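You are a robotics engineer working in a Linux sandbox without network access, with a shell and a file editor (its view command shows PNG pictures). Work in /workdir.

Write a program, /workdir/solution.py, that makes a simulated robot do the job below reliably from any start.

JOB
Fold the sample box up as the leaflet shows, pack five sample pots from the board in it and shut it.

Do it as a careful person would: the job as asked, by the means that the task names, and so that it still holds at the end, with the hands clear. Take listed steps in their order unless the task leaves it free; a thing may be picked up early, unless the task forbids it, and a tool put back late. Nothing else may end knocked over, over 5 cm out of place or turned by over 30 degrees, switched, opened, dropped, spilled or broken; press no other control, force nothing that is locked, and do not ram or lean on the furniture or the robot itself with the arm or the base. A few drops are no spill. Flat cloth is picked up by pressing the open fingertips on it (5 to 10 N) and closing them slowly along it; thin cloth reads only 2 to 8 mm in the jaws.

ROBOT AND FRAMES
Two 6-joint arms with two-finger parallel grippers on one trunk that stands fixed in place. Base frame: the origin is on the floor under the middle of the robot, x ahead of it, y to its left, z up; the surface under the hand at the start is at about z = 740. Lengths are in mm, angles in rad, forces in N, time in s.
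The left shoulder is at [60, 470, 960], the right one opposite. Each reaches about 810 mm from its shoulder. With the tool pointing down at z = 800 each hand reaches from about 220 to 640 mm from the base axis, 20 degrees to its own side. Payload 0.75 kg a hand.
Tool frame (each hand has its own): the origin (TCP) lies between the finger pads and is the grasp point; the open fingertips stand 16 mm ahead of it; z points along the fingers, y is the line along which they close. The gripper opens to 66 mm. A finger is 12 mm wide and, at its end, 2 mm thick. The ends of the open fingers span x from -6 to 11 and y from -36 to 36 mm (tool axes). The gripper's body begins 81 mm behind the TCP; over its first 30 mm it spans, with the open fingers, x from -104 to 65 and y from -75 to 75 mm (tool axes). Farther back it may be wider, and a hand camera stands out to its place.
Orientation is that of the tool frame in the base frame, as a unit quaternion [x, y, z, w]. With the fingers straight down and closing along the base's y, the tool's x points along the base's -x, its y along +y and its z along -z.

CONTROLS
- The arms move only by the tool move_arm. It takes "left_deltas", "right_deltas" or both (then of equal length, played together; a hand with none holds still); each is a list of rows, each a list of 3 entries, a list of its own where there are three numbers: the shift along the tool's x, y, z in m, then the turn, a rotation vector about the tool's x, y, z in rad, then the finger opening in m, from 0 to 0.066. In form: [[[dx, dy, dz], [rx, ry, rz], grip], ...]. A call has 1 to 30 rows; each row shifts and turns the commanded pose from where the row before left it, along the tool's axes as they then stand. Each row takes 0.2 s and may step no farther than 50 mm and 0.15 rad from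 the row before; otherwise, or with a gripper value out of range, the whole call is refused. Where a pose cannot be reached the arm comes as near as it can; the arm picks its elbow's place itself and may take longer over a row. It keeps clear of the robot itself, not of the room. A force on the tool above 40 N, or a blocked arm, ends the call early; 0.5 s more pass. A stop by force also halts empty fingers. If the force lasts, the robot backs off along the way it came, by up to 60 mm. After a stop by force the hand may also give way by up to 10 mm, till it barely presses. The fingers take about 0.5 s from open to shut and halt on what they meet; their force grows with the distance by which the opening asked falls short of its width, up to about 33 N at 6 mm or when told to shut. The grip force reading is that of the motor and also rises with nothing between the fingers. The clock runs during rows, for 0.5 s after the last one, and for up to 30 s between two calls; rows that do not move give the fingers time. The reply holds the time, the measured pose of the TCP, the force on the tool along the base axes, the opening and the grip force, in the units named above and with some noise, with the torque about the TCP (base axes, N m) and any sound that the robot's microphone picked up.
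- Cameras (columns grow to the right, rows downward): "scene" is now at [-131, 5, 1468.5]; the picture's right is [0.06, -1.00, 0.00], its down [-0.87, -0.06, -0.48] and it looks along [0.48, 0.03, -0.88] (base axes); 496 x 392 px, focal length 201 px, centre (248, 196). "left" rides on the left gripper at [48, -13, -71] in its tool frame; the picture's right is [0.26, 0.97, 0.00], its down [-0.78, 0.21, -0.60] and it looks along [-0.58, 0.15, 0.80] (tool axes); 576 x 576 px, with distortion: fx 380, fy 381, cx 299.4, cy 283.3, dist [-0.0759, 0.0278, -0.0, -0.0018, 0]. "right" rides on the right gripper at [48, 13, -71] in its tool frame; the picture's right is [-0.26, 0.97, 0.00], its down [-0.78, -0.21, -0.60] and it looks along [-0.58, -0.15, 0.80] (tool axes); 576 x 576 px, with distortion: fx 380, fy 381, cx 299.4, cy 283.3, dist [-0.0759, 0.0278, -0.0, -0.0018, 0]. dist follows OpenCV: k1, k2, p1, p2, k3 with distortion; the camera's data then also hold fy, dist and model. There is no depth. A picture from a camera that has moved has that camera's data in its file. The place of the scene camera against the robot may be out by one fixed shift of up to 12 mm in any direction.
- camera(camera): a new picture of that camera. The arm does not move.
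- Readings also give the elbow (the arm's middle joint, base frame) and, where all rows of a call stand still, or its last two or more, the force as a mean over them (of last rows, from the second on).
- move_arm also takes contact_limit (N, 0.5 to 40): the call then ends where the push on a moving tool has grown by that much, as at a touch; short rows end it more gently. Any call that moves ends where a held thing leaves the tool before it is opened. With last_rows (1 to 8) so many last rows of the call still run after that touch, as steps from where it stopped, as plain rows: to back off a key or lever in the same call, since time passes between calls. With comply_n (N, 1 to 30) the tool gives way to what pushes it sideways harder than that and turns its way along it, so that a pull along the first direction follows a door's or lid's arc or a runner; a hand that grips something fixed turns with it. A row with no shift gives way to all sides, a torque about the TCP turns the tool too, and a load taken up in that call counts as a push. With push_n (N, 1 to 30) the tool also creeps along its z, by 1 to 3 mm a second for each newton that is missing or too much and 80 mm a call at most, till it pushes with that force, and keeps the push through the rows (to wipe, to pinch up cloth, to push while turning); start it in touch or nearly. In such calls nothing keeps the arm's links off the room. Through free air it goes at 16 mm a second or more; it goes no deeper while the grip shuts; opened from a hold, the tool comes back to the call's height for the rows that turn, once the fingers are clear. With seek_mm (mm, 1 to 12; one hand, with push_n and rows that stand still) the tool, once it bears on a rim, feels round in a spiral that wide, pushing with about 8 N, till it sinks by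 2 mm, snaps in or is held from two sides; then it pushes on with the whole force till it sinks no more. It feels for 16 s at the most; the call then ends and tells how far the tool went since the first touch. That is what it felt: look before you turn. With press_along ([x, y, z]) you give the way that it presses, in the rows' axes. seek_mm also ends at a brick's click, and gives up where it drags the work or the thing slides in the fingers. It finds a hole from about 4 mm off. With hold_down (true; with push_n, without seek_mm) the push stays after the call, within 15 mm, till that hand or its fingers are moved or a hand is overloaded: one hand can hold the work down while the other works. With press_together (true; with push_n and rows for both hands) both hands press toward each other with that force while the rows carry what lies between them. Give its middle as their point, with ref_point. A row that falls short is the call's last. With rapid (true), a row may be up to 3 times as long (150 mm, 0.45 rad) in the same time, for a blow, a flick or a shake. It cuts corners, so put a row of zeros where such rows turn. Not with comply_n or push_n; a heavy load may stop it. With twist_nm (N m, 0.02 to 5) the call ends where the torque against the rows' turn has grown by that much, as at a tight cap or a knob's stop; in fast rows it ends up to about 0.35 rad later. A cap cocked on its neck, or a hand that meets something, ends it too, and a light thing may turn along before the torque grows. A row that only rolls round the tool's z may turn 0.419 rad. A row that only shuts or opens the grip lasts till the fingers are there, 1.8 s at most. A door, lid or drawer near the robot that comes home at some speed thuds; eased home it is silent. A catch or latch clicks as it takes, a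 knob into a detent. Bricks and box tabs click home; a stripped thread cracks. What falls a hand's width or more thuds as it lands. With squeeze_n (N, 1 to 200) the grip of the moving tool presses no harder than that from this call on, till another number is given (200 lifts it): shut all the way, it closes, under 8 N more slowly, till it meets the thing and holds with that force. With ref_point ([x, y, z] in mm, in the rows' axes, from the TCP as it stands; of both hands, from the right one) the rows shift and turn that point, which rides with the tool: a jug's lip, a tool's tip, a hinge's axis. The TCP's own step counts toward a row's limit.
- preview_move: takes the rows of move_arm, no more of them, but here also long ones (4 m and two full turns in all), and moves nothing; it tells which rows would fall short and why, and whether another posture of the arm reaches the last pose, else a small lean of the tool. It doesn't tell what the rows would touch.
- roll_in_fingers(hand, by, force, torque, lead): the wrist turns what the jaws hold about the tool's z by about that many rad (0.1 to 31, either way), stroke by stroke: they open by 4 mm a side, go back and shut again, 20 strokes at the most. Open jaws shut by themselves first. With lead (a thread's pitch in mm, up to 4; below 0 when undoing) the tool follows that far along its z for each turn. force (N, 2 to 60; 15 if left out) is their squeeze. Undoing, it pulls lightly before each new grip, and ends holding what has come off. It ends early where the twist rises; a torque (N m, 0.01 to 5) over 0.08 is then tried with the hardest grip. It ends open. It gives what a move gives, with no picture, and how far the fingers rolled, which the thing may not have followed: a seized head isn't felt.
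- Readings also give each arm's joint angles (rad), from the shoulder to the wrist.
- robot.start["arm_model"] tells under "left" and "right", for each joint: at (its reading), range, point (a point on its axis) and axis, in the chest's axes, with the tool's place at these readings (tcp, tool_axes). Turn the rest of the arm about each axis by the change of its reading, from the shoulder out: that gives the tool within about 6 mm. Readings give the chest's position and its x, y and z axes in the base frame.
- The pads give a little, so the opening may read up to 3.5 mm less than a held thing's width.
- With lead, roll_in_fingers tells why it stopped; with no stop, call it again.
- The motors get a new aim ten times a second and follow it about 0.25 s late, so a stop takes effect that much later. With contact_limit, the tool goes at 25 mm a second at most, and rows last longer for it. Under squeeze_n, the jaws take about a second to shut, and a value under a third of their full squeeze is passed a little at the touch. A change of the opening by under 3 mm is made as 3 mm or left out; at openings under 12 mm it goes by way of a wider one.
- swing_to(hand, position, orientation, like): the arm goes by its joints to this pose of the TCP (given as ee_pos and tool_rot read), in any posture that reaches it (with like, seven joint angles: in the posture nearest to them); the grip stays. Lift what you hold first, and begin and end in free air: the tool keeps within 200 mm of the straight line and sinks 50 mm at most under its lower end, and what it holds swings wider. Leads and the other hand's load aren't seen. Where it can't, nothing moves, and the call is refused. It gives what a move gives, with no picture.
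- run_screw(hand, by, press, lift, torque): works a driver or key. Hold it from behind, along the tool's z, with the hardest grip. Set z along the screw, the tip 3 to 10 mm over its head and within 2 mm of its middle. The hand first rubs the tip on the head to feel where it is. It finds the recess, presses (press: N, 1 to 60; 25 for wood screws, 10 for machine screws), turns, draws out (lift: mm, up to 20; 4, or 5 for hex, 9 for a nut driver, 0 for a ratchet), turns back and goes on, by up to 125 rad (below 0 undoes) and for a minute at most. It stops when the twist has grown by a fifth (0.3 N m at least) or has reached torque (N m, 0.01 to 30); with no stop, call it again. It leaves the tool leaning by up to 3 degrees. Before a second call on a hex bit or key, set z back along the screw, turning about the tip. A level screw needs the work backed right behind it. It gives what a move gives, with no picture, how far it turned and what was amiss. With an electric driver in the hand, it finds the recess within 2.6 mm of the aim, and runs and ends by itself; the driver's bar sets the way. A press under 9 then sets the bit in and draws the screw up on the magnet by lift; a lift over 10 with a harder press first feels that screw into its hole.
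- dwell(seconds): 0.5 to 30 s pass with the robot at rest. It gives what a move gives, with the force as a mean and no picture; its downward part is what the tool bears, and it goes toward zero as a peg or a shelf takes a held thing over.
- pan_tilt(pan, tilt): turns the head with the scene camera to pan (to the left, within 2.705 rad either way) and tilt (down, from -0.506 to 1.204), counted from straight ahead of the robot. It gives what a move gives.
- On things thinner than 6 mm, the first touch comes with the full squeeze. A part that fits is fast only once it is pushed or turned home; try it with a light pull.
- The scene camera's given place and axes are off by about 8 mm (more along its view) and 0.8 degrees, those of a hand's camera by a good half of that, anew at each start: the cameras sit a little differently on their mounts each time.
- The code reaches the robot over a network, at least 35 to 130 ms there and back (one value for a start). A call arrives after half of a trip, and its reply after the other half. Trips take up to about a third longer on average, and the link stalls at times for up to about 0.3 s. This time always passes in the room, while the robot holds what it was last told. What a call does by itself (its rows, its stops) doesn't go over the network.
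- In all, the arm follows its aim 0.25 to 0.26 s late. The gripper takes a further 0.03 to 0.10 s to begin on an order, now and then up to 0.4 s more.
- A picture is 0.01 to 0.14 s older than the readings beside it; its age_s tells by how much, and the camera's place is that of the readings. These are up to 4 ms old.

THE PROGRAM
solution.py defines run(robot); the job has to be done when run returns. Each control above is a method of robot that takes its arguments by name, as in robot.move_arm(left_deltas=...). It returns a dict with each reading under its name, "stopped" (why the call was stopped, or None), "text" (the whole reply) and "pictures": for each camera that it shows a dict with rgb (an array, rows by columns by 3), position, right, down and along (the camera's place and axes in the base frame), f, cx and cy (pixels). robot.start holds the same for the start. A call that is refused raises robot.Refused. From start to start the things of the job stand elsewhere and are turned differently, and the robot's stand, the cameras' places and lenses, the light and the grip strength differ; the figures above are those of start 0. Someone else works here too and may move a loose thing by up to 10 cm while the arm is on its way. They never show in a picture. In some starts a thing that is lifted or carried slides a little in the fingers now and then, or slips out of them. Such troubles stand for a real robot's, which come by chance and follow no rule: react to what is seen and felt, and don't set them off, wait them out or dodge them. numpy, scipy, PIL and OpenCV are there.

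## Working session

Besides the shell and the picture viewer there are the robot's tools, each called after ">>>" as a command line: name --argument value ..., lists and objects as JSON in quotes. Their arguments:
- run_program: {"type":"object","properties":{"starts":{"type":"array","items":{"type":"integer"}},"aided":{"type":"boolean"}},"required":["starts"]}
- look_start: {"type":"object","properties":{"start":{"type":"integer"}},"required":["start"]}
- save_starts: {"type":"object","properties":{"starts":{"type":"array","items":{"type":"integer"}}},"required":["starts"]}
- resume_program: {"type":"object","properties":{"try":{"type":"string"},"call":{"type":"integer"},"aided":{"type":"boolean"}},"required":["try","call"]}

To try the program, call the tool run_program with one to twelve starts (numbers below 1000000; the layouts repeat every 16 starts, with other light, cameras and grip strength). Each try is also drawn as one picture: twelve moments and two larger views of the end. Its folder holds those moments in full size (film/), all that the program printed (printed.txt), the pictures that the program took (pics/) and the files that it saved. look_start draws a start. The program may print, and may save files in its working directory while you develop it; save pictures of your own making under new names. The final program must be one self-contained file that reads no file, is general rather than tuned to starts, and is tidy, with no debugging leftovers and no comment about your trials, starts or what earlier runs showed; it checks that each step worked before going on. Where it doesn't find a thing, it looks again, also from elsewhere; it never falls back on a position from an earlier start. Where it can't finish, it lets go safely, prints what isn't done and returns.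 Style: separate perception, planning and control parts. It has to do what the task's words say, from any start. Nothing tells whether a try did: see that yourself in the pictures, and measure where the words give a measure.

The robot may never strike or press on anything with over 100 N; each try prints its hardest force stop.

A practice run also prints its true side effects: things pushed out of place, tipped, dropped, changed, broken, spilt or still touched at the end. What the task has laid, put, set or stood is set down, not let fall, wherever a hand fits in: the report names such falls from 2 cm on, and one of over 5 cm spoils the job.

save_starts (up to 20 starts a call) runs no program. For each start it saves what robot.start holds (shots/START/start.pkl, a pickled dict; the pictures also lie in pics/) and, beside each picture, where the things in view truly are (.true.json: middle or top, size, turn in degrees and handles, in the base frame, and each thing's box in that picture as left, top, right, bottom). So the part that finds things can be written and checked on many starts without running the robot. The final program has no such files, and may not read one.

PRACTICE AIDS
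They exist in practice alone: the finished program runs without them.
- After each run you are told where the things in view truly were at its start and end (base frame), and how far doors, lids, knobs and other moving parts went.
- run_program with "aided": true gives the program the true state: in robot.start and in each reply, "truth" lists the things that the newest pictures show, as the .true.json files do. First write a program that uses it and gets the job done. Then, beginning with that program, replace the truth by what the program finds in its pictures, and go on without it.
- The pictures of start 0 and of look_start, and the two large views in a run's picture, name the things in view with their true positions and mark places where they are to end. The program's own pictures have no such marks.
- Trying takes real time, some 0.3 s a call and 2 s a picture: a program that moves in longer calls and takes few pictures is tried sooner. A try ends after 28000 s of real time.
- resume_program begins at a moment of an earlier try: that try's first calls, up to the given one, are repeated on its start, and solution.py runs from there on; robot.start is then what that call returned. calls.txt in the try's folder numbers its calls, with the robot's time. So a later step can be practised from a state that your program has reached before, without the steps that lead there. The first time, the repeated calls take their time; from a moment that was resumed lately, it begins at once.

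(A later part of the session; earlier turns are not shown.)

>>> run_program --starts '[185,191,193,194,195,196,197,198,199,200,201,202]' --aided true

```text
start 185: the program ran to its end; ended at 1588 s after 666 calls; force stops 0; side effects: none; picture: runs/137_start185/film.png
truly, at the start (base frame, mm): sample box middle [344.0, 172.0, 741.0], turned -68.0 degrees; sample pot middle [455.0, -207.0, 761.0], turned -122.0 degrees; sample box inside top [346.0, 172.0, 743.0], turned -68.0 degrees; sample pot middle [426.0, -127.0, 761.0], turned -156.0 degrees; sample pot middle [397.0, -47.0, 761.0], turned 170.0 degrees; sample pot middle [336.0, -115.0, 761.0], turned -173.0 degrees; sample pot middle [365.0, -194.0, 761.0], turned -139.0 degrees; sample box right side middle [391.0, 55.0, 741.0], turned to 0.0 degrees (shut 90.0, open 0.0); sample box right front ear middle [298.0, 18.0, 741.0], turned to -0.0 degrees (shut 90.0, open 0.0); sample box front wall middle [253.0, 135.0, 741.0], turned to -0.0 degrees (shut 90.0, open 0.0); board middle [388.0, -141.0, 744.0], turned -160.0 degrees; sample box wall top middle [227.0, 125.0, 741.0], turned to -0.0 degrees (shut 90.0, open 0.0); sample box inner wall middle [201.0, 115.0, 741.0], turned to -0.0 degrees (shut 90.0, open 0.0); sample box right back ear middle [482.0, 91.0, 741.0], turned to 0.0 degrees (shut 90.0, open 0.0); sample box back wall middle [436.0, 208.0, 741.0], turned to -0.0 degrees (shut 90.0, open 0.0); sample box left side middle [298.0, 289.0, 741.0], turned to 0.0 degrees (shut 90.0, open 0.0)
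truly, at the end (base frame, mm): sample box middle [310.0, 140.0, 741.0], turned -3.0 degrees
truly, parts that move: sample box right side turns from 90 (shut) to 0 (open) degrees: 0 at the start, 0 to 143.7 on the way, 89.4 at the end; sample box right front ear turns from 90 (shut) to 0 (open) degrees: -0 at the start, -16.6 to 138.8 on the way, 89.6 at the end; sample box front wall turns from 90 (shut) to 0 (open) degrees: -0 at the start, -0.1 to 90.7 on the way, 89.4 at the end; sample box wall top turns from 90 (shut) to 0 (open) degrees: -0 at the start, -0 to 99 on the way, 83.5 at the end; sample box inner wall turns from 90 (shut) to 0 (open) degrees: -0 at the start, -0 to 109.3 on the way, 95.6 at the end; sample box right back ear turns from 90 (shut) to 0 (open) degrees: 0 at the start, -16.9 to 153.4 on the way, 89.4 at the end; sample box back wall turns from 90 (shut) to 0 (open) degrees: -0 at the start, -0.6 to 90.6 on the way, 87.3 at the end; sample box left side turns from 90 (shut) to 0 (open) degrees: 0 at the start, 0 to 144.1 on the way, 89.3 at the end
16 done 1 troubles [] 1958s

start 191: the program ran to its end; ended at 1788 s after 735 calls; force stops 1, the hardest at 40 N; side effects: none; picture: runs/137_start191/film.png
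truly, at the start (base frame, mm): sample box middle [381.0, 261.0, 741.0], turned -51.0 degrees; sample pot middle [469.0, -88.0, 761.0], turned 134.0 degrees; sample box inside top [382.0, 262.0, 743.0], turned -51.0 degrees; sample pot middle [513.0, -167.0, 761.0], turned 151.0 degrees; sample pot middle [423.0, -159.0, 761.0], turned 168.0 degrees; sample pot middle [467.0, -238.0, 761.0], turned -175.0 degrees; sample pot middle [559.0, -95.0, 761.0], turned 117.0 degrees; sample box right front ear middle [382.0, 100.0, 741.0], turned to -0.0 degrees (shut 90.0, open 0.0); sample box wall top middle [282.0, 181.0, 741.0], turned to -0.0 degrees (shut 90.0, open 0.0); sample box front wall middle [304.0, 199.0, 741.0], turned to -0.0 degrees (shut 90.0, open 0.0); sample box inner wall middle [261.0, 164.0, 741.0], turned to -0.0 degrees (shut 90.0, open 0.0); sample box right side middle [460.0, 162.0, 741.0], turned to 0.0 degrees (shut 90.0, open 0.0); sample box left front ear middle [224.0, 296.0, 741.0], turned to -0.0 degrees (shut 90.0, open 0.0); sample box right back ear middle [537.0, 224.0, 741.0], turned to 0.0 degrees (shut 90.0, open 0.0); sample box left side middle [302.0, 359.0, 741.0], turned to 0.0 degrees (shut 90.0, open 0.0); sample box back wall middle [458.0, 322.0, 741.0], turned to -0.0 degrees (shut 90.0, open 0.0)
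truly, at the end (base frame, mm): sample box middle [419.0, 97.0, 741.0], turned -1.0 degrees
truly, parts that move: sample box right front ear turns from 90 (shut) to 0 (open) degrees: -0 at the start, -21.1 to 138.9 on the way, 89.6 at the end; sample box wall top turns from 90 (shut) to 0 (open) degrees: -0 at the start, -0 to 97.9 on the way, 84.2 at the end; sample box front wall turns from 90 (shut) to 0 (open) degrees: -0 at the start, -0.3 to 90.8 on the way, 89.4 at the end; sample box inner wall turns from 90 (shut) to 0 (open) degrees: -0 at the start, -0 to 109.1 on the way, 94.9 at the end; sample box right side turns from 90 (shut) to 0 (open) degrees: 0 at the start, 0 to 145.6 on the way, 89.8 at the end; sample box left front ear turns from 90 (shut) to 0 (open) degrees: -0 at the start, -22.4 to 145.5 on the way, 89.6 at the end; sample box right back ear turns from 90 (shut) to 0 (open) degrees: 0 at the start, -21.4 to 147.4 on the way, 89.4 at the end; sample box left side turns from 90 (shut) to 0 (open) degrees: 0 at the start, 0 to 146 on the way, 89.2 at the end
16 done 3 troubles [] 2146s

start 193: the program ran to its end; ended at 1679 s after 691 calls; force stops 0; side effects: none; picture: runs/137_start193/film.png
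truly, at the start (base frame, mm): sample box middle [315.0, 135.0, 741.0], turned -98.0 degrees; sample pot middle [314.0, -292.0, 761.0], turned -177.0 degrees; sample box inside top [316.0, 135.0, 743.0], turned -98.0 degrees; sample pot middle [412.0, -152.0, 761.0], turned 115.0 degrees; sample pot middle [322.0, -141.0, 761.0], turned 132.0 degrees; sample pot middle [363.0, -222.0, 761.0], turned 149.0 degrees; sample pot middle [273.0, -211.0, 761.0], turned 166.0 degrees; board middle [330.0, -199.0, 744.0], turned 145.0 degrees; sample box right side middle [297.0, 10.0, 741.0], turned to 0.0 degrees (shut 90.0, open 0.0); sample box right back ear middle [395.0, -3.0, 741.0], turned to 0.0 degrees (shut 90.0, open 0.0); sample box back wall middle [413.0, 122.0, 741.0], turned to -0.0 degrees (shut 90.0, open 0.0); sample box front wall middle [217.0, 149.0, 741.0], turned to -0.0 degrees (shut 90.0, open 0.0); sample box right lid wing middle [492.0, -6.0, 741.0], turned to 0.0 degrees (shut 90.0, open 0.0); sample box lid middle [505.0, 109.0, 741.0], turned to 0.0 degrees (shut 90.0, open 0.0); sample box left side middle [332.0, 260.0, 741.0], turned to 0.0 degrees (shut 90.0, open 0.0); sample box left back ear middle [429.0, 247.0, 741.0], turned to 0.0 degrees (shut 90.0, open 0.0)
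truly, at the end (base frame, mm): sample box middle [429.0, 65.0, 741.0], turned 0.0 degrees; board middle [335.0, -204.0, 744.0], turned 143.0 degrees
truly, parts that move: sample box right side turns from 90 (shut) to 0 (open) degrees: 0 at the start, 0 to 143.5 on the way, 89.2 at the end; sample box right back ear turns from 90 (shut) to 0 (open) degrees: 0 at the start, -16.5 to 143.5 on the way, 89.4 at the end; sample box back wall turns from 90 (shut) to 0 (open) degrees: -0 at the start, -0.8 to 90.6 on the way, 87.6 at the end; sample box front wall turns from 90 (shut) to 0 (open) degrees: -0 at the start, -0.3 to 90.7 on the way, 89.4 at the end; sample box right lid wing turns from 90 (shut) to 0 (open) degrees: 0 at the start, 0 to 171.1 on the way, 100.4 at the end; sample box lid turns from 90 (shut) to 0 (open) degrees: 0 at the start, -1 to 92.6 on the way, 92.6 at the end; sample box left side turns from 90 (shut) to 0 (open) degrees: 0 at the start, 0 to 145.4 on the way, 89.7 at the end; sample box left back ear turns from 90 (shut) to 0 (open) degrees: 0 at the start, -21.1 to 146.8 on the way, 89.4 at the end
16 done 2 troubles [] 2041s

start 194: the program ran to its end; ended at 1751 s after 723 calls; force stops 0; side effects: none; picture: runs/137_start194/film.png
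truly, at the start (base frame, mm): sample box middle [295.0, 113.0, 741.0], turned -119.0 degrees; sample pot middle [453.0, -335.0, 761.0], turned -144.0 degrees; sample box inside top [297.0, 113.0, 743.0], turned -119.0 degrees; sample pot middle [458.0, -165.0, 761.0], turned 148.0 degrees; sample pot middle [374.0, -290.0, 761.0], turned -161.0 degrees; sample pot middle [455.0, -250.0, 761.0], turned -178.0 degrees; sample pot middle [377.0, -205.0, 761.0], turned 165.0 degrees; sample box back wall middle [381.0, 65.0, 741.0], turned to -0.0 degrees (shut 90.0, open 0.0); sample box right back ear middle [319.0, -44.0, 741.0], turned to 0.0 degrees (shut 90.0, open 0.0); board middle [415.0, -249.0, 744.0], turned 178.0 degrees; sample box right lid wing middle [408.0, -83.0, 741.0], turned to 0.0 degrees (shut 90.0, open 0.0); sample box lid middle [463.0, 19.0, 741.0], turned to 0.0 degrees (shut 90.0, open 0.0); sample box right side middle [233.0, 4.0, 741.0], turned to 0.0 degrees (shut 90.0, open 0.0); sample box left back ear middle [443.0, 175.0, 741.0], turned to 0.0 degrees (shut 90.0, open 0.0); sample box lid flap middle [540.0, -25.0, 741.0], turned to 0.0 degrees (shut 90.0, open 0.0); sample box left lid wing middle [522.0, 118.0, 741.0], turned to 0.0 degrees (shut 90.0, open 0.0)
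truly, at the end (base frame, mm): board middle [415.0, -249.0, 744.0], turned 178.0 degrees; box leaflet middle [566.0, 495.0, 873.0], turned -96.0 degrees
truly, parts that move: sample box back wall turns from 90 (shut) to 0 (open) degrees: -0 at the start, -0.9 to 90.6 on the way, 87.5 at the end; sample box right back ear turns from 90 (shut) to 0 (open) degrees: 0 at the start, -17.4 to 146.6 on the way, 89.5 at the end; sample box right lid wing turns from 90 (shut) to 0 (open) degrees: 0 at the start, 0 to 171.2 on the way, 101 at the end; sample box lid turns from 90 (shut) to 0 (open) degrees: 0 at the start, -0.8 to 93.1 on the way, 93.1 at the end; sample box right side turns from 90 (shut) to 0 (open) degrees: 0 at the start, 0 to 143.9 on the way, 90.3 at the end; sample box left back ear turns from 90 (shut) to 0 (open) degrees: 0 at the start, -22.7 to 151 on the way, 89.5 at the end; sample box lid flap turns from 90 (shut) to 0 (open) degrees: 0 at the start, -4.4 to 115 on the way, 86.6 at the end; sample box left lid wing turns from 90 (shut) to 0 (open) degrees: 0 at the start, 0 to 172 on the way, 101.7 at the end
16 done 0 troubles [] 2153s

start 195: the program ran to its end; ended at 1953 s after 741 calls; force stops 0; side effects: none; picture: runs/137_start195/film.png
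truly, at the start (base frame, mm): sample box middle [341.0, 211.0, 741.0], turned -88.0 degrees; sample pot middle [330.0, -129.0, 761.0], turned 37.0 degrees; sample box inside top [342.0, 211.0, 743.0], turned -88.0 degrees; sample pot middle [283.0, -58.0, 761.0], turned 71.0 degrees; sample pot middle [373.0, -50.0, 761.0], turned 54.0 degrees; sample pot middle [377.0, -200.0, 761.0], turned 3.0 degrees; sample pot middle [420.0, -121.0, 761.0], turned 20.0 degrees; sample box right side middle [344.0, 85.0, 741.0], turned to 0.0 degrees (shut 90.0, open 0.0); sample box right front ear middle [244.0, 82.0, 741.0], turned to -0.0 degrees (shut 90.0, open 0.0); sample box front wall middle [242.0, 208.0, 741.0], turned to -0.0 degrees (shut 90.0, open 0.0); sample box right back ear middle [442.0, 88.0, 741.0], turned to 0.0 degrees (shut 90.0, open 0.0); sample box back wall middle [439.0, 214.0, 741.0], turned to -0.0 degrees (shut 90.0, open 0.0); sample box left side middle [337.0, 337.0, 741.0], turned to 0.0 degrees (shut 90.0, open 0.0); board middle [363.0, -107.0, 744.0], turned 33.0 degrees; sample box right lid wing middle [539.0, 101.0, 741.0], turned to 0.0 degrees (shut 90.0, open 0.0); sample box left front ear middle [237.0, 334.0, 741.0], turned to -0.0 degrees (shut 90.0, open 0.0)
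truly, at the end (base frame, mm): sample box middle [541.0, 6.0, 741.0], turned 32.0 degrees; sample pot middle [330.0, -129.0, 761.0], turned 37.0 degrees; sample box inside top [540.0, 8.0, 743.0], turned 32.0 degrees; sample pot middle [283.0, -58.0, 761.0], turned 71.0 degrees; sample pot middle [373.0, -50.0, 761.0], turned 54.0 degrees; sample pot middle [377.0, -200.0, 761.0], turned 3.0 degrees; sample pot middle [420.0, -121.0, 761.0], turned 20.0 degrees; sample box lid flap middle [439.0, 172.0, 893.0], turned to 60.5 degrees (shut 90.0, open 0.0); sample box lid middle [457.0, 142.0, 821.0], turned to 20.8 degrees (shut 90.0, open 0.0); sample box left lid wing middle [358.0, 83.0, 823.0], turned to 0.4 degrees (shut 90.0, open 0.0); sample box right lid wing middle [555.0, 204.0, 823.0], turned to 0.4 degrees (shut 90.0, open 0.0); sample box back wall middle [491.0, 87.0, 754.0], turned to 30.8 degrees (shut 90.0, open 0.0); sample box left back ear middle [440.0, 28.0, 766.0], turned to 87.6 degrees (shut 90.0, open 0.0); sample box right back ear middle [566.0, 108.0, 766.0], turned to 84.5 degrees (shut 90.0, open 0.0); sample box left side middle [454.0, -47.0, 766.0], turned to 89.2 degrees (shut 90.0, open 0.0); sample box right side middle [627.0, 59.0, 766.0], turned to 89.4 degrees (shut 90.0, open 0.0)
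truly, parts that move: sample box right side turns from 90 (shut) to 0 (open) degrees: 0 at the start, 0 to 143.4 on the way, 89.4 at the end; sample box right front ear turns from 90 (shut) to 0 (open) degrees: -0 at the start, -15.3 to 142.7 on the way, 89.6 at the end; sample box front wall turns from 90 (shut) to 0 (open) degrees: -0 at the start, -0.1 to 90.5 on the way, 89.5 at the end; sample box right back ear turns from 90 (shut) to 0 (open) degrees: 0 at the start, -15.8 to 144.5 on the way, 84.5 at the end; sample box back wall turns from 90 (shut) to 0 (open) degrees: -0 at the start, -0.6 to 66 on the way, 30.8 at the end; sample box left side turns from 90 (shut) to 0 (open) degrees: 0 at the start, 0 to 148.7 on the way, 89.2 at the end; sample box right lid wing turns from 90 (shut) to 0 (open) degrees: 0 at the start, 0 to 0.4 on the way, 0.4 at the end; sample box left front ear turns from 90 (shut) to 0 (open) degrees: -0 at the start, -29.3 to 144.9 on the way, 89.6 at the end
Traceback (most recent call last): | File "solution.py", line 2622, in fold_rock | File "solution.py", line 2627, in bend | File "solution.py", line 2482, in expect | <run_path>.Trouble: the flap is not between the fingers
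10 done 13 troubles ['lid flap'] 2324s

start 196: the program ran to its end; ended at 1688 s after 711 calls; force stops 0; side effects: none; picture: runs/137_start196/film.png
truly, at the start (base frame, mm): sample box middle [350.0, 170.0, 741.0], turned -4.0 degrees; sample pot middle [398.0, -191.0, 761.0], turned 113.0 degrees; sample box inside top [350.0, 171.0, 743.0], turned -4.0 degrees; sample pot middle [347.0, -258.0, 761.0], turned 147.0 degrees; sample pot middle [295.0, -326.0, 761.0], turned -179.0 degrees; sample pot middle [257.0, -244.0, 761.0], turned 164.0 degrees; sample pot middle [309.0, -176.0, 761.0], turned 130.0 degrees; sample box inner wall middle [339.0, 16.0, 741.0], turned to -0.0 degrees (shut 90.0, open 0.0); sample box wall top middle [341.0, 43.0, 741.0], turned to -0.0 degrees (shut 90.0, open 0.0); sample box front wall middle [343.0, 71.0, 741.0], turned to -0.0 degrees (shut 90.0, open 0.0); sample box left front ear middle [217.0, 80.0, 741.0], turned to -0.0 degrees (shut 90.0, open 0.0); sample box right front ear middle [468.0, 61.0, 741.0], turned to -0.0 degrees (shut 90.0, open 0.0); sample box left side middle [224.0, 179.0, 741.0], turned to 0.0 degrees (shut 90.0, open 0.0); board middle [315.0, -234.0, 744.0], turned 143.0 degrees; sample box right side middle [476.0, 160.0, 741.0], turned to 0.0 degrees (shut 90.0, open 0.0); sample box back wall middle [358.0, 268.0, 741.0], turned to -0.0 degrees (shut 90.0, open 0.0)
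truly, at the end (base frame, mm): sample box middle [342.0, 124.0, 741.0], turned -2.0 degrees; board middle [315.0, -235.0, 744.0], turned 142.0 degrees
truly, parts that move: sample box inner wall turns from 90 (shut) to 0 (open) degrees: -0 at the start, -2 to 110 on the way, 97.8 at the end; sample box wall top turns from 90 (shut) to 0 (open) degrees: -0 at the start, -0 to 102.6 on the way, 81.3 at the end; sample box front wall turns from 90 (shut) to 0 (open) degrees: -0 at the start, -0.3 to 90.8 on the way, 89.5 at the end; sample box left front ear turns from 90 (shut) to 0 (open) degrees: -0 at the start, -16.3 to 134.3 on the way, 89.6 at the end; sample box right front ear turns from 90 (shut) to 0 (open) degrees: -0 at the start, -11.4 to 144.2 on the way, 89.6 at the end; sample box left side turns from 90 (shut) to 0 (open) degrees: 0 at the start, 0 to 143.6 on the way, 89.2 at the end; sample box right side turns from 90 (shut) to 0 (open) degrees: 0 at the start, 0 to 141.5 on the way, 89.2 at the end; sample box back wall turns from 90 (shut) to 0 (open) degrees: -0 at the start, -0.5 to 90.6 on the way, 88.2 at the end
16 done 2 troubles [] 2090s

start 197: the program ran to its end; ended at 1536 s after 635 calls; force stops 0; side effects: none; picture: runs/137_start197/film.png
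truly, at the start (base frame, mm): sample box middle [301.0, 221.0, 741.0], turned 27.0 degrees; sample pot middle [240.0, -67.0, 761.0], turned 65.0 degrees; sample box inside top [300.0, 222.0, 743.0], turned 27.0 degrees; sample pot middle [318.0, -219.0, 761.0], turned -3.0 degrees; sample pot middle [370.0, -144.0, 761.0], turned 14.0 degrees; sample pot middle [331.0, -69.0, 761.0], turned 48.0 degrees; sample pot middle [279.0, -143.0, 761.0], turned 31.0 degrees; sample box right side middle [413.0, 278.0, 741.0], turned to 0.0 degrees (shut 90.0, open 0.0); sample box right front ear middle [458.0, 189.0, 741.0], turned to -0.0 degrees (shut 90.0, open 0.0); sample box front wall middle [345.0, 133.0, 741.0], turned to -0.0 degrees (shut 90.0, open 0.0); sample box wall top middle [358.0, 108.0, 741.0], turned to -0.0 degrees (shut 90.0, open 0.0); sample box right back ear middle [368.0, 366.0, 741.0], turned to 0.0 degrees (shut 90.0, open 0.0); sample box inner wall middle [370.0, 84.0, 741.0], turned to -0.0 degrees (shut 90.0, open 0.0); board middle [315.0, -125.0, 744.0], turned 27.0 degrees; sample box back wall middle [256.0, 309.0, 741.0], turned to -0.0 degrees (shut 90.0, open 0.0); sample box right lid wing middle [315.0, 447.0, 741.0], turned to 0.0 degrees (shut 90.0, open 0.0)
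truly, at the end (base frame, mm): sample box middle [329.0, 155.0, 741.0], turned -14.0 degrees
truly, parts that move: sample box right side turns from 90 (shut) to 0 (open) degrees: 0 at the start, 0 to 146.5 on the way, 89.2 at the end; sample box right front ear turns from 90 (shut) to 0 (open) degrees: -0 at the start, -23.4 to 137 on the way, 89.6 at the end; sample box front wall turns from 90 (shut) to 0 (open) degrees: -0 at the start, -0.1 to 90.5 on the way, 89.5 at the end; sample box wall top turns from 90 (shut) to 0 (open) degrees: -0 at the start, -0 to 97.4 on the way, 82.5 at the end; sample box right back ear turns from 90 (shut) to 0 (open) degrees: 0 at the start, -23.7 to 156.5 on the way, 89.5 at the end; sample box inner wall turns from 90 (shut) to 0 (open) degrees: -0 at the start, -0.1 to 109.2 on the way, 96.6 at the end; sample box back wall turns from 90 (shut) to 0 (open) degrees: -0 at the start, -0.3 to 90.6 on the way, 87.3 at the end; sample box right lid wing turns from 90 (shut) to 0 (open) degrees: 0 at the start, 0 to 172 on the way, 101.8 at the end
16 done 0 troubles [] 1930s

start 198: the program ran to its end; ended at 1573 s after 655 calls; force stops 1, the hardest at 40 N; side effects: none; picture: runs/137_start198/film.png
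truly, at the start (base frame, mm): sample box middle [370.0, 233.0, 741.0], turned -65.0 degrees; sample pot middle [491.0, -49.0, 761.0], turned -165.0 degrees; sample box inside top [371.0, 233.0, 743.0], turned -65.0 degrees; sample pot middle [404.0, -22.0, 761.0], turned 178.0 degrees; sample pot middle [506.0, -132.0, 761.0], turned -131.0 degrees; sample pot middle [420.0, -105.0, 761.0], turned -148.0 degrees; sample pot middle [475.0, 35.0, 761.0], turned 161.0 degrees; sample box right side middle [424.0, 118.0, 741.0], turned to 0.0 degrees (shut 90.0, open 0.0); sample box right front ear middle [333.0, 76.0, 741.0], turned to -0.0 degrees (shut 90.0, open 0.0); sample box front wall middle [280.0, 190.0, 741.0], turned to -0.0 degrees (shut 90.0, open 0.0); sample box wall top middle [255.0, 178.0, 741.0], turned to -0.0 degrees (shut 90.0, open 0.0); sample box right back ear middle [512.0, 161.0, 741.0], turned to 0.0 degrees (shut 90.0, open 0.0); board middle [451.0, -56.0, 744.0], turned -169.0 degrees; sample box back wall middle [459.0, 275.0, 741.0], turned to -0.0 degrees (shut 90.0, open 0.0); sample box inner wall middle [230.0, 167.0, 741.0], turned to -0.0 degrees (shut 90.0, open 0.0); sample box left side middle [316.0, 347.0, 741.0], turned to 0.0 degrees (shut 90.0, open 0.0)
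truly, at the end (base frame, mm): 
truly, parts that move: sample box right side turns from 90 (shut) to 0 (open) degrees: 0 at the start, 0 to 144.6 on the way, 90.6 at the end; sample box right front ear turns from 90 (shut) to 0 (open) degrees: -0 at the start, -18.7 to 136.6 on the way, 89.6 at the end; sample box front wall turns from 90 (shut) to 0 (open) degrees: -0 at the start, -0.4 to 90.7 on the way, 89.4 at the end; sample box wall top turns from 90 (shut) to 0 (open) degrees: -0 at the start, -0 to 105.2 on the way, 85.9 at the end; sample box right back ear turns from 90 (shut) to 0 (open) degrees: 0 at the start, -19.1 to 148.9 on the way, 89.5 at the end; sample box back wall turns from 90 (shut) to 0 (open) degrees: -0 at the start, -0.7 to 90.5 on the way, 87.4 at the end; sample box inner wall turns from 90 (shut) to 0 (open) degrees: -0 at the start, -2.8 to 109.2 on the way, 93.2 at the end; sample box left side turns from 90 (shut) to 0 (open) degrees: 0 at the start, 0 to 147.6 on the way, 90.8 at the end
16 done 2 troubles [] 1917s

start 199: the program ran to its end; ended at 1515 s after 639 calls; force stops 0; side effects: none; picture: runs/137_start199/film.png
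truly, at the start (base frame, mm): sample box middle [404.0, 277.0, 741.0], turned -96.0 degrees; sample pot middle [378.0, 3.0, 761.0], turned -148.0 degrees; sample box inside top [405.0, 277.0, 743.0], turned -96.0 degrees; sample pot middle [453.0, -127.0, 761.0], turned -97.0 degrees; sample pot middle [453.0, -37.0, 761.0], turned -114.0 degrees; sample pot middle [528.0, -77.0, 761.0], turned -80.0 degrees; sample pot middle [378.0, -87.0, 761.0], turned -131.0 degrees; board middle [434.0, -72.0, 744.0], turned -118.0 degrees; sample box right side middle [389.0, 151.0, 741.0], turned to 0.0 degrees (shut 90.0, open 0.0); sample box right front ear middle [290.0, 163.0, 741.0], turned to -0.0 degrees (shut 90.0, open 0.0); sample box front wall middle [305.0, 288.0, 741.0], turned to -0.0 degrees (shut 90.0, open 0.0); sample box right back ear middle [487.0, 141.0, 741.0], turned to 0.0 degrees (shut 90.0, open 0.0); sample box wall top middle [278.0, 291.0, 741.0], turned to -0.0 degrees (shut 90.0, open 0.0); sample box back wall middle [502.0, 266.0, 741.0], turned to -0.0 degrees (shut 90.0, open 0.0); sample box inner wall middle [250.0, 294.0, 741.0], turned to -0.0 degrees (shut 90.0, open 0.0); sample box right lid wing middle [585.0, 140.0, 741.0], turned to 0.0 degrees (shut 90.0, open 0.0)
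truly, at the end (base frame, mm): sample box inside top [320.0, 152.0, 743.0], turned 4.0 degrees
truly, parts that move: sample box right side turns from 90 (shut) to 0 (open) degrees: 0 at the start, 0 to 143.6 on the way, 89.7 at the end; sample box right front ear turns from 90 (shut) to 0 (open) degrees: -0 at the start, -16.3 to 139.7 on the way, 89.6 at the end; sample box front wall turns from 90 (shut) to 0 (open) degrees: -0 at the start, -0.2 to 90.8 on the way, 89.4 at the end; sample box right back ear turns from 90 (shut) to 0 (open) degrees: 0 at the start, -16.6 to 144.9 on the way, 89.6 at the end; sample box wall top turns from 90 (shut) to 0 (open) degrees: -0 at the start, -0 to 98 on the way, 83.2 at the end; sample box back wall turns from 90 (shut) to 0 (open) degrees: -0 at the start, -0.8 to 90.6 on the way, 89.9 at the end; sample box inner wall turns from 90 (shut) to 0 (open) degrees: -0 at the start, -0.3 to 109.3 on the way, 95.9 at the end; sample box right lid wing turns from 90 (shut) to 0 (open) degrees: 0 at the start, 0 to 170.8 on the way, 100.7 at the end
16 done 1 troubles [] 1917s

start 200: the program ran to its end; ended at 2136 s after 844 calls; force stops 1, the hardest at 42 N; side effects: none; picture: runs/137_start200/film.png
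truly, at the start (base frame, mm): sample box middle [294.0, 197.0, 741.0], turned -63.0 degrees; sample pot middle [339.0, -145.0, 761.0], turned -89.0 degrees; sample box inside top [296.0, 198.0, 743.0], turned -63.0 degrees; sample pot middle [490.0, -148.0, 761.0], turned -38.0 degrees; sample pot middle [417.0, -192.0, 761.0], turned -72.0 degrees; sample pot middle [412.0, -101.0, 761.0], turned -55.0 degrees; sample pot middle [485.0, -57.0, 761.0], turned -21.0 degrees; sample box right side middle [351.0, 84.0, 741.0], turned to 0.0 degrees (shut 90.0, open 0.0); sample box right front ear middle [261.0, 39.0, 741.0], turned to -0.0 degrees (shut 90.0, open 0.0); sample box right back ear middle [439.0, 128.0, 741.0], turned to 0.0 degrees (shut 90.0, open 0.0); sample box front wall middle [206.0, 153.0, 741.0], turned to -0.0 degrees (shut 90.0, open 0.0); sample box back wall middle [383.0, 241.0, 741.0], turned to -0.0 degrees (shut 90.0, open 0.0); sample box wall top middle [181.0, 140.0, 741.0], turned to -0.0 degrees (shut 90.0, open 0.0); sample box inner wall middle [157.0, 128.0, 741.0], turned to -0.0 degrees (shut 90.0, open 0.0); sample box right lid wing middle [521.0, 181.0, 741.0], turned to 0.0 degrees (shut 90.0, open 0.0); sample box lid middle [466.0, 283.0, 741.0], turned to -0.0 degrees (shut 90.0, open 0.0)
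truly, at the end (base frame, mm): 
truly, parts that move: sample box right side turns from 90 (shut) to 0 (open) degrees: 0 at the start, 0 to 141 on the way, 89.7 at the end; sample box right front ear turns from 90 (shut) to 0 (open) degrees: -0 at the start, -10.2 to 137.7 on the way, 89.6 at the end; sample box right back ear turns from 90 (shut) to 0 (open) degrees: 0 at the start, -10.4 to 151.4 on the way, 89.4 at the end; sample box front wall turns from 90 (shut) to 0 (open) degrees: -0 at the start, -0.2 to 91.5 on the way, 89.4 at the end; sample box back wall turns from 90 (shut) to 0 (open) degrees: -0 at the start, -0.3 to 90.5 on the way, 87.4 at the end; sample box wall top turns from 90 (shut) to 0 (open) degrees: -0 at the start, -0 to 103.1 on the way, 83.5 at the end; sample box inner wall turns from 90 (shut) to 0 (open) degrees: -0 at the start, -1.6 to 109 on the way, 95.6 at the end; sample box right lid wing turns from 90 (shut) to 0 (open) degrees: 0 at the start, 0 to 171.9 on the way, 101.4 at the end
16 done 6 troubles [] 2569s

start 201: the program ran to its end; ended at 1697 s after 728 calls; force stops 0; side effects: none; picture: runs/137_start201/film.png
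truly, at the start (base frame, mm): sample box middle [344.0, 172.0, 741.0], turned -68.0 degrees; sample pot middle [455.0, -207.0, 761.0], turned -122.0 degrees; sample box inside top [346.0, 172.0, 743.0], turned -68.0 degrees; sample pot middle [426.0, -127.0, 761.0], turned -156.0 degrees; sample pot middle [397.0, -47.0, 761.0], turned 170.0 degrees; sample pot middle [336.0, -115.0, 761.0], turned -173.0 degrees; sample pot middle [365.0, -194.0, 761.0], turned -139.0 degrees; board middle [388.0, -141.0, 744.0], turned -160.0 degrees; sample box front wall middle [253.0, 135.0, 741.0], turned to -0.0 degrees (shut 90.0, open 0.0); sample box wall top middle [227.0, 125.0, 741.0], turned to -0.0 degrees (shut 90.0, open 0.0); sample box right side middle [391.0, 55.0, 741.0], turned to 0.0 degrees (shut 90.0, open 0.0); sample box inner wall middle [201.0, 115.0, 741.0], turned to -0.0 degrees (shut 90.0, open 0.0); sample box back wall middle [436.0, 208.0, 741.0], turned to -0.0 degrees (shut 90.0, open 0.0); sample box right front ear middle [298.0, 18.0, 741.0], turned to -0.0 degrees (shut 90.0, open 0.0); sample box left side middle [298.0, 289.0, 741.0], turned to 0.0 degrees (shut 90.0, open 0.0); sample box left front ear middle [205.0, 252.0, 741.0], turned to -0.0 degrees (shut 90.0, open 0.0)
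truly, at the end (base frame, mm): 
truly, parts that move: sample box front wall turns from 90 (shut) to 0 (open) degrees: -0 at the start, -0.2 to 90.8 on the way, 89.4 at the end; sample box wall top turns from 90 (shut) to 0 (open) degrees: -0 at the start, -0 to 99.9 on the way, 83 at the end; sample box right side turns from 90 (shut) to 0 (open) degrees: 0 at the start, 0 to 142 on the way, 89.3 at the end; sample box inner wall turns from 90 (shut) to 0 (open) degrees: -0 at the start, -0.2 to 109 on the way, 96.1 at the end; sample box back wall turns from 90 (shut) to 0 (open) degrees: -0 at the start, -0.3 to 90.6 on the way, 87.4 at the end; sample box right front ear turns from 90 (shut) to 0 (open) degrees: -0 at the start, -12.3 to 139.4 on the way, 89.6 at the end; sample box left side turns from 90 (shut) to 0 (open) degrees: 0 at the start, 0 to 142.4 on the way, 89.3 at the end; sample box left front ear turns from 90 (shut) to 0 (open) degrees: -0 at the start, -13.2 to 143.9 on the way, 89.6 at the end
16 done 2 troubles [] 2055s

start 202: the program ran to its end; ended at 1096 s after 449 calls; force stops 0; side effects: sample box is still touched; sample box right front ear is still touched; picture: runs/137_start202/film.png
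truly, at the start (base frame, mm): sample box middle [326.0, 103.0, 741.0], turned -29.0 degrees; sample pot middle [381.0, -243.0, 761.0], turned -70.0 degrees; sample box inside top [327.0, 104.0, 743.0], turned -29.0 degrees; sample pot middle [444.0, -106.0, 761.0], turned -19.0 degrees; sample pot middle [373.0, -152.0, 761.0], turned -53.0 degrees; sample pot middle [302.0, -199.0, 761.0], turned -87.0 degrees; sample pot middle [452.0, -196.0, 761.0], turned -36.0 degrees; board middle [395.0, -186.0, 744.0], turned -57.0 degrees; sample box front wall middle [277.0, 16.0, 741.0], turned to -0.0 degrees (shut 90.0, open 0.0); sample box wall top middle [264.0, -8.0, 741.0], turned to -0.0 degrees (shut 90.0, open 0.0); sample box inner wall middle [250.0, -32.0, 741.0], turned to -0.0 degrees (shut 90.0, open 0.0); sample box left front ear middle [167.0, 77.0, 741.0], turned to -0.0 degrees (shut 90.0, open 0.0); sample box left side middle [216.0, 164.0, 741.0], turned to 0.0 degrees (shut 90.0, open 0.0); sample box right front ear middle [387.0, -46.0, 741.0], turned to -0.0 degrees (shut 90.0, open 0.0); sample box back wall middle [374.0, 189.0, 741.0], turned to -0.0 degrees (shut 90.0, open 0.0); sample box right side middle [436.0, 41.0, 741.0], turned to 0.0 degrees (shut 90.0, open 0.0)
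truly, at the end (base frame, mm): sample box middle [489.0, 44.0, 741.0], turned -138.0 degrees; sample pot middle [365.0, -264.0, 761.0], turned -67.0 degrees; sample box inside top [490.0, 42.0, 743.0], turned -138.0 degrees; sample pot middle [421.0, -124.0, 761.0], turned -16.0 degrees; sample pot middle [352.0, -174.0, 761.0], turned -50.0 degrees; sample pot middle [284.0, -224.0, 761.0], turned -84.0 degrees; sample pot middle [434.0, -214.0, 761.0], turned -33.0 degrees; sample box right front ear middle [387.0, 36.0, 773.0], turned to 105.4 degrees (shut 90.0, open 0.0); sample box right side middle [409.0, -29.0, 765.0], turned to 74.4 degrees (shut 90.0, open 0.0); sample box front wall middle [423.0, 117.0, 742.0], turned to 0.1 degrees (shut 90.0, open 0.0); sample box wall top middle [404.0, 138.0, 742.0], turned to 0.0 degrees (shut 90.0, open 0.0); sample box inner wall middle [386.0, 158.0, 742.0], turned to -0.2 degrees (shut 90.0, open 0.0); sample box right back ear middle [474.0, -102.0, 765.0], turned to 0.2 degrees (shut 90.0, open 0.0); sample box back wall middle [555.0, -30.0, 742.0], turned to 0.0 degrees (shut 90.0, open 0.0); sample box left front ear middle [501.0, 188.0, 766.0], turned to -2.7 degrees (shut 90.0, open 0.0); sample box left side middle [566.0, 113.0, 766.0], turned to 83.8 degrees (shut 90.0, open 0.0)
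truly, parts that move: sample box front wall turns from 90 (shut) to 0 (open) degrees: -0 at the start, -0 to 0.3 on the way, 0.1 at the end; sample box wall top turns from 90 (shut) to 0 (open) degrees: -0 at the start, -0 to 0.3 on the way, 0 at the end; sample box inner wall turns from 90 (shut) to 0 (open) degrees: -0 at the start, -0.3 to 0.1 on the way, -0.2 at the end; sample box left front ear turns from 90 (shut) to 0 (open) degrees: -0 at the start, -2.7 to 0.3 on the way, -2.7 at the end; sample box left side turns from 90 (shut) to 0 (open) degrees: 0 at the start, 0 to 143.7 on the way, 83.8 at the end; sample box right front ear turns from 90 (shut) to 0 (open) degrees: -0 at the start, -12.7 to 128.3 on the way, 105.4 at the end; sample box back wall turns from 90 (shut) to 0 (open) degrees: -0 at the start, -0.3 to 0.4 on the way, 0 at the end; sample box right side turns from 90 (shut) to 0 (open) degrees: 0 at the start, 0 to 142.2 on the way, 74.4 at the end
Traceback (most recent call last): | File "solution.py", line 2805, in fold | File "solution.py", line 2550, in fold_ear | File "solution.py", line 2482, in expect | <run_path>.Trouble: the ear has not come along
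2 done 13 troubles ['right front ear'] 1262s
```

```bash
cd /workdir && grep -v "   fit" runs/137_start195/out.txt | cut -c1-260 | head -150
```

```text
   views 5 | 341,211,-88 
   views 9 | 341,211,-88 
   survey 0.8 0.2 | 341,211,-88 
== survey call 38 t 110 341,211,-88 
  plan left side left 20 0.0
== before left side call 38 t 110 341,211,-88 
   seat 0.1 | 341,211,-88 
   rock -0.5 -3.4 -167.0 23.4 | 341,212,-88 LS:46
   rock -0.7 -5.7 -167.0 24.2 | 340,213,-88 LS:70
   the flap is no 2.0 | 340,214,-88 LS:58
   the flap has l 1.8 | 343,207,-88 LS:127
   peak | 340,214,-88 LS:149 LFE:-29 LBE:-30
   seen 85.3 | 339,211,-88 LS:87 LFE:-13 LBE:-13
== left side call 68 t 188 339,211,-88 
  plan right side left 11 2.75
== before right side call 68 t 188 339,211,-88 
   seat 0.0 | 339,211,-88 
   rock 0.4 -4.2 367.0 23.9 | 338,214,-88 RS:46
   rock -0.2 -6.3 367.0 29.7 | 339,215,-88 RS:72
   the flap is no 2.0 | 338,214,-88 RS:58
   the flap has l 2.0 | 338,212,-89 RS:128
   peak | 340,210,-88 RS:143 RFE:-15 RBE:-16
   seen 83.9 | 338,211,-88 RS:85 RFE:-3 RBE:-3
== right side call 98 t 266 338,211,-88 
  plan right back ear left 20 0.0
== before right back ear call 98 t 266 338,211,-88 
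   the ear has no 2.2 | 339,208,-89 RS:90 RBE:60
   excess 9.2 | 339,208,-89 
   the ear has no 2.0 | 340,215,-89 RS:87 RBE:111
   excess 8.5 | 340,215,-89 
   the ear has no 4.3 | 332,211,-86 RS:77 RBE:144
   excess 9.7 | 332,211,-86 
   seen 86.7 | 326,206,-87 RS:75 RBE:85
== right back ear call 122 t 332 326,206,-87 
  plan left back ear left 20 0.0
== before left back ear call 122 t 332 326,206,-87 
   the ear has no 2.0 | 329,210,-87 LS:92 LBE:55
   excess 24.3 | 329,210,-87 
   the ear has no 2.0 | 324,202,-86 LBE:110
   excess 7.7 | 324,202,-86 
   the ear has no 4.2 | 318,202,-88 LS:78 LBE:150
   excess 5.7 | 318,202,-88 
   seen 90.2 | 317,202,-86 LBE:89
== left back ear call 145 t 391 317,202,-86 
   station [516.1 217.4 -86.1] | 317,202,-86 
   the wall is no 2.0 | 318,201,-86 
  plan right front ear left 20 0.0
== before right front ear call 159 t 423 517,216,-86 LS:88
   the ear has no 2.2 | 521,209,-88 RS:87 RFE:50
   excess 10.5 | 521,209,-88 
   the ear has no 2.0 | 529,210,-94 RFE:100
   excess 14.7 | 529,210,-94 
   the ear has no 3.6 | 530,214,-95 RS:79 RFE:143
   excess 26.0 | 530,214,-95 
   seen 88.5 | 531,210,-94 RS:77 RFE:84
   TROUBLE the right front ear may not have stayed | 531,210,-94 
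   found 84.0 | 531,210,-94 
== right front ear call 195 t 508 531,210,-94 
  plan left front ear left 20 0.0
== before left front ear call 195 t 508 531,210,-94 
   the ear has no 2.0 | 532,212,-93 LFE:55
   excess 26.6 | 532,212,-93 
   the ear has no 2.2 | 523,219,-94 LS:92 LFE:112
   excess 26.4 | 523,219,-94 
   the ear has no 2.2 | 521,216,-94 LS:87 LFE:145
   excess 25.3 | 521,216,-94 
   seen 87.6 | 519,215,-94 LS:85 LFE:86
== left front ear call 219 t 573 519,215,-94 
  plan left side upright left 20 0.0
== before left side upright call 219 t 573 519,215,-94 
   the wall is no 1.8 | 519,218,-94 LS:80
   seen 88.3 | 523,213,-94 LS:88
== left side upright call 229 t 595 523,213,-94 
  plan right side upright left 13 6.666666666666667
== before right side upright call 229 t 595 523,213,-94 
   the wall is no 2.0 | 524,216,-94 RS:79
   seen 86.8 | 526,216,-94 RS:85
== right side upright call 238 t 615 526,216,-94 
   station [ 455.2  126.3 -134.3] | 526,216,-94 
   the wall is no 2.0 | 526,213,-94 LS:80
  plan front wall left -3 8.0175
== before front wall call 252 t 649 452,120,-134 LS:88
   seat 1.0 | 454,123,-134 
   rock -0.6 -4.2 -453.0 23.2 | 454,123,-134 WT:19 IW:29
   stood | 454,123,-134 RFE:86 FW:71 WT:14 IW:20 LFE:88
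   the inner wall 2.2 | 454,123,-134 RFE:84 FW:35 WT:2 IW:5 LFE:86
   the inner wall 3.4 | 454,123,-134 FW:22 WT:84 IW:24
   rolled | 455,123,-134 RS:90 RFE:91 FW:90 WT:98 IW:45 LS:90 LFE:90
   the inner wall 8.3 | 456,122,-134 RS:88 WT:70 IW:110
   SOUND 281 ['heard: click, click'] ['heard']
   sheared 9.2 | 456,122,-134 WT:79 IW:101
   sheared 9.1 | 455,123,-134 WT:82 IW:99
   sheared 9.2 | 454,123,-134 WT:84 IW:97
   seen 91.2 86.1 | 454,123,-134 
== front wall call 292 t 766 454,123,-134 
   station [353.3 125.3   5.9] | 454,123,-134 
   the wall is no 1.8 | 455,123,-134 
  plan back wall left 10 0.0
== before back wall call 307 t 805 349,131,6 
   seat 0.3 | 351,135,6 
   rock 7.7 -4.9 -107.0 26.8 | 351,135,6 LF:50
   rock -0.4 -6.6 -107.0 24.7 | 351,135,6 LF:72
   rock -8.0 -6.3 -107.0 25.1 | 351,135,6 LF:87
   prised | 351,135,6 LF:47
   lifted | 351,136,6 BW:10 LID:10 LF:59
   the flap is no 6.0 | 351,135,5 LF:50
   the flap has l 1.8 | 352,135,5 BW:64 LID:43 LF:-16
   sunk | 352,135,5 BW:13 LID:45
   left | 352,135,5 BW:25 LF:-2
   seen 41.8 0.0 0.0 | 351,134,5 LID:20
== back wall call 347 t 915 351,134,5 
  plan lid flap left 14 0.0
== before lid flap call 347 t 915 351,134,5 
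   entered | 351,134,5 
   the flap is no 1.8 | 354,131,5 LF:26
   the flap has l 1.8 | 354,121,4 B:50 BW:-26 LID:13 LF:115
   sunk | 353,123,5 LF:68
   left | 348,167,4 B:9 BW:13 LF:60
   seen 66.5 | 347,158,1 B:0 BW:29 LID:21
   TROUBLE the lid flap may not have stayed | 347,158,1 
   found 0.0 0.0 40.0 0.0 | 347,158,1 
  plan lid flap left 17 3.2
== before lid flap' call 379 t 1004 347,158,1 
   entered | 347,154,1 LF:64
   the flap is no 0.0 | 347,153,1 
   TROUBLE the flap is not between the fingers | 347,153,1 
   found 75.0 0.0 40.0 0.0 | 347,153,1 
  plan lid flap left 20 0.0
== before lid flap'' call 399 t 1053 347,153,1 
   entered | 347,153,1 
   the flap is no 1.8 | 347,156,0 BW:26 LF:71
   the flap has l 1.8 | 345,143,1 B:49 BW:-24 LID:13 LF:115
   sunk | 341,146,0 LF:68
   left | 344,188,1 B:11 BW:12 LF:60
   seen 69.5 | 344,184,-3 B:0 BW:29 LID:20
   TROUBLE the lid flap may not have stayed | 344,184,-3 
   found 72.0 0.0 40.0 0.0 | 344,184,-3 
  plan lid flap left 17 3.2
== before lid flap''' call 432 t 1143 344,184,-3 
   entered | 344,184,-3 
   the flap is no 1.8 | 346,188,-3 BW:26 LF:72
   the flap has l 1.8 | 343,176,-3 B:50 BW:-25 LID:13 LF:115
   sunk | 341,176,-4 LF:68
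   left | 346,216,-5 B:13 BW:9 LF:61
   seen 66.0 | 346,217,-5 B:0 BW:23 LID:16
   TROUBLE the lid flap may not have stayed | 346,217,-5 
   found 66.0 0.0 20.0 0.0 | 346,217,-5 
   station [349.9 159.5   0.1] | 346,217,-5 
   the wall is no 1.8 | 346,217,-5 
  plan back wall left 11 0.0
```

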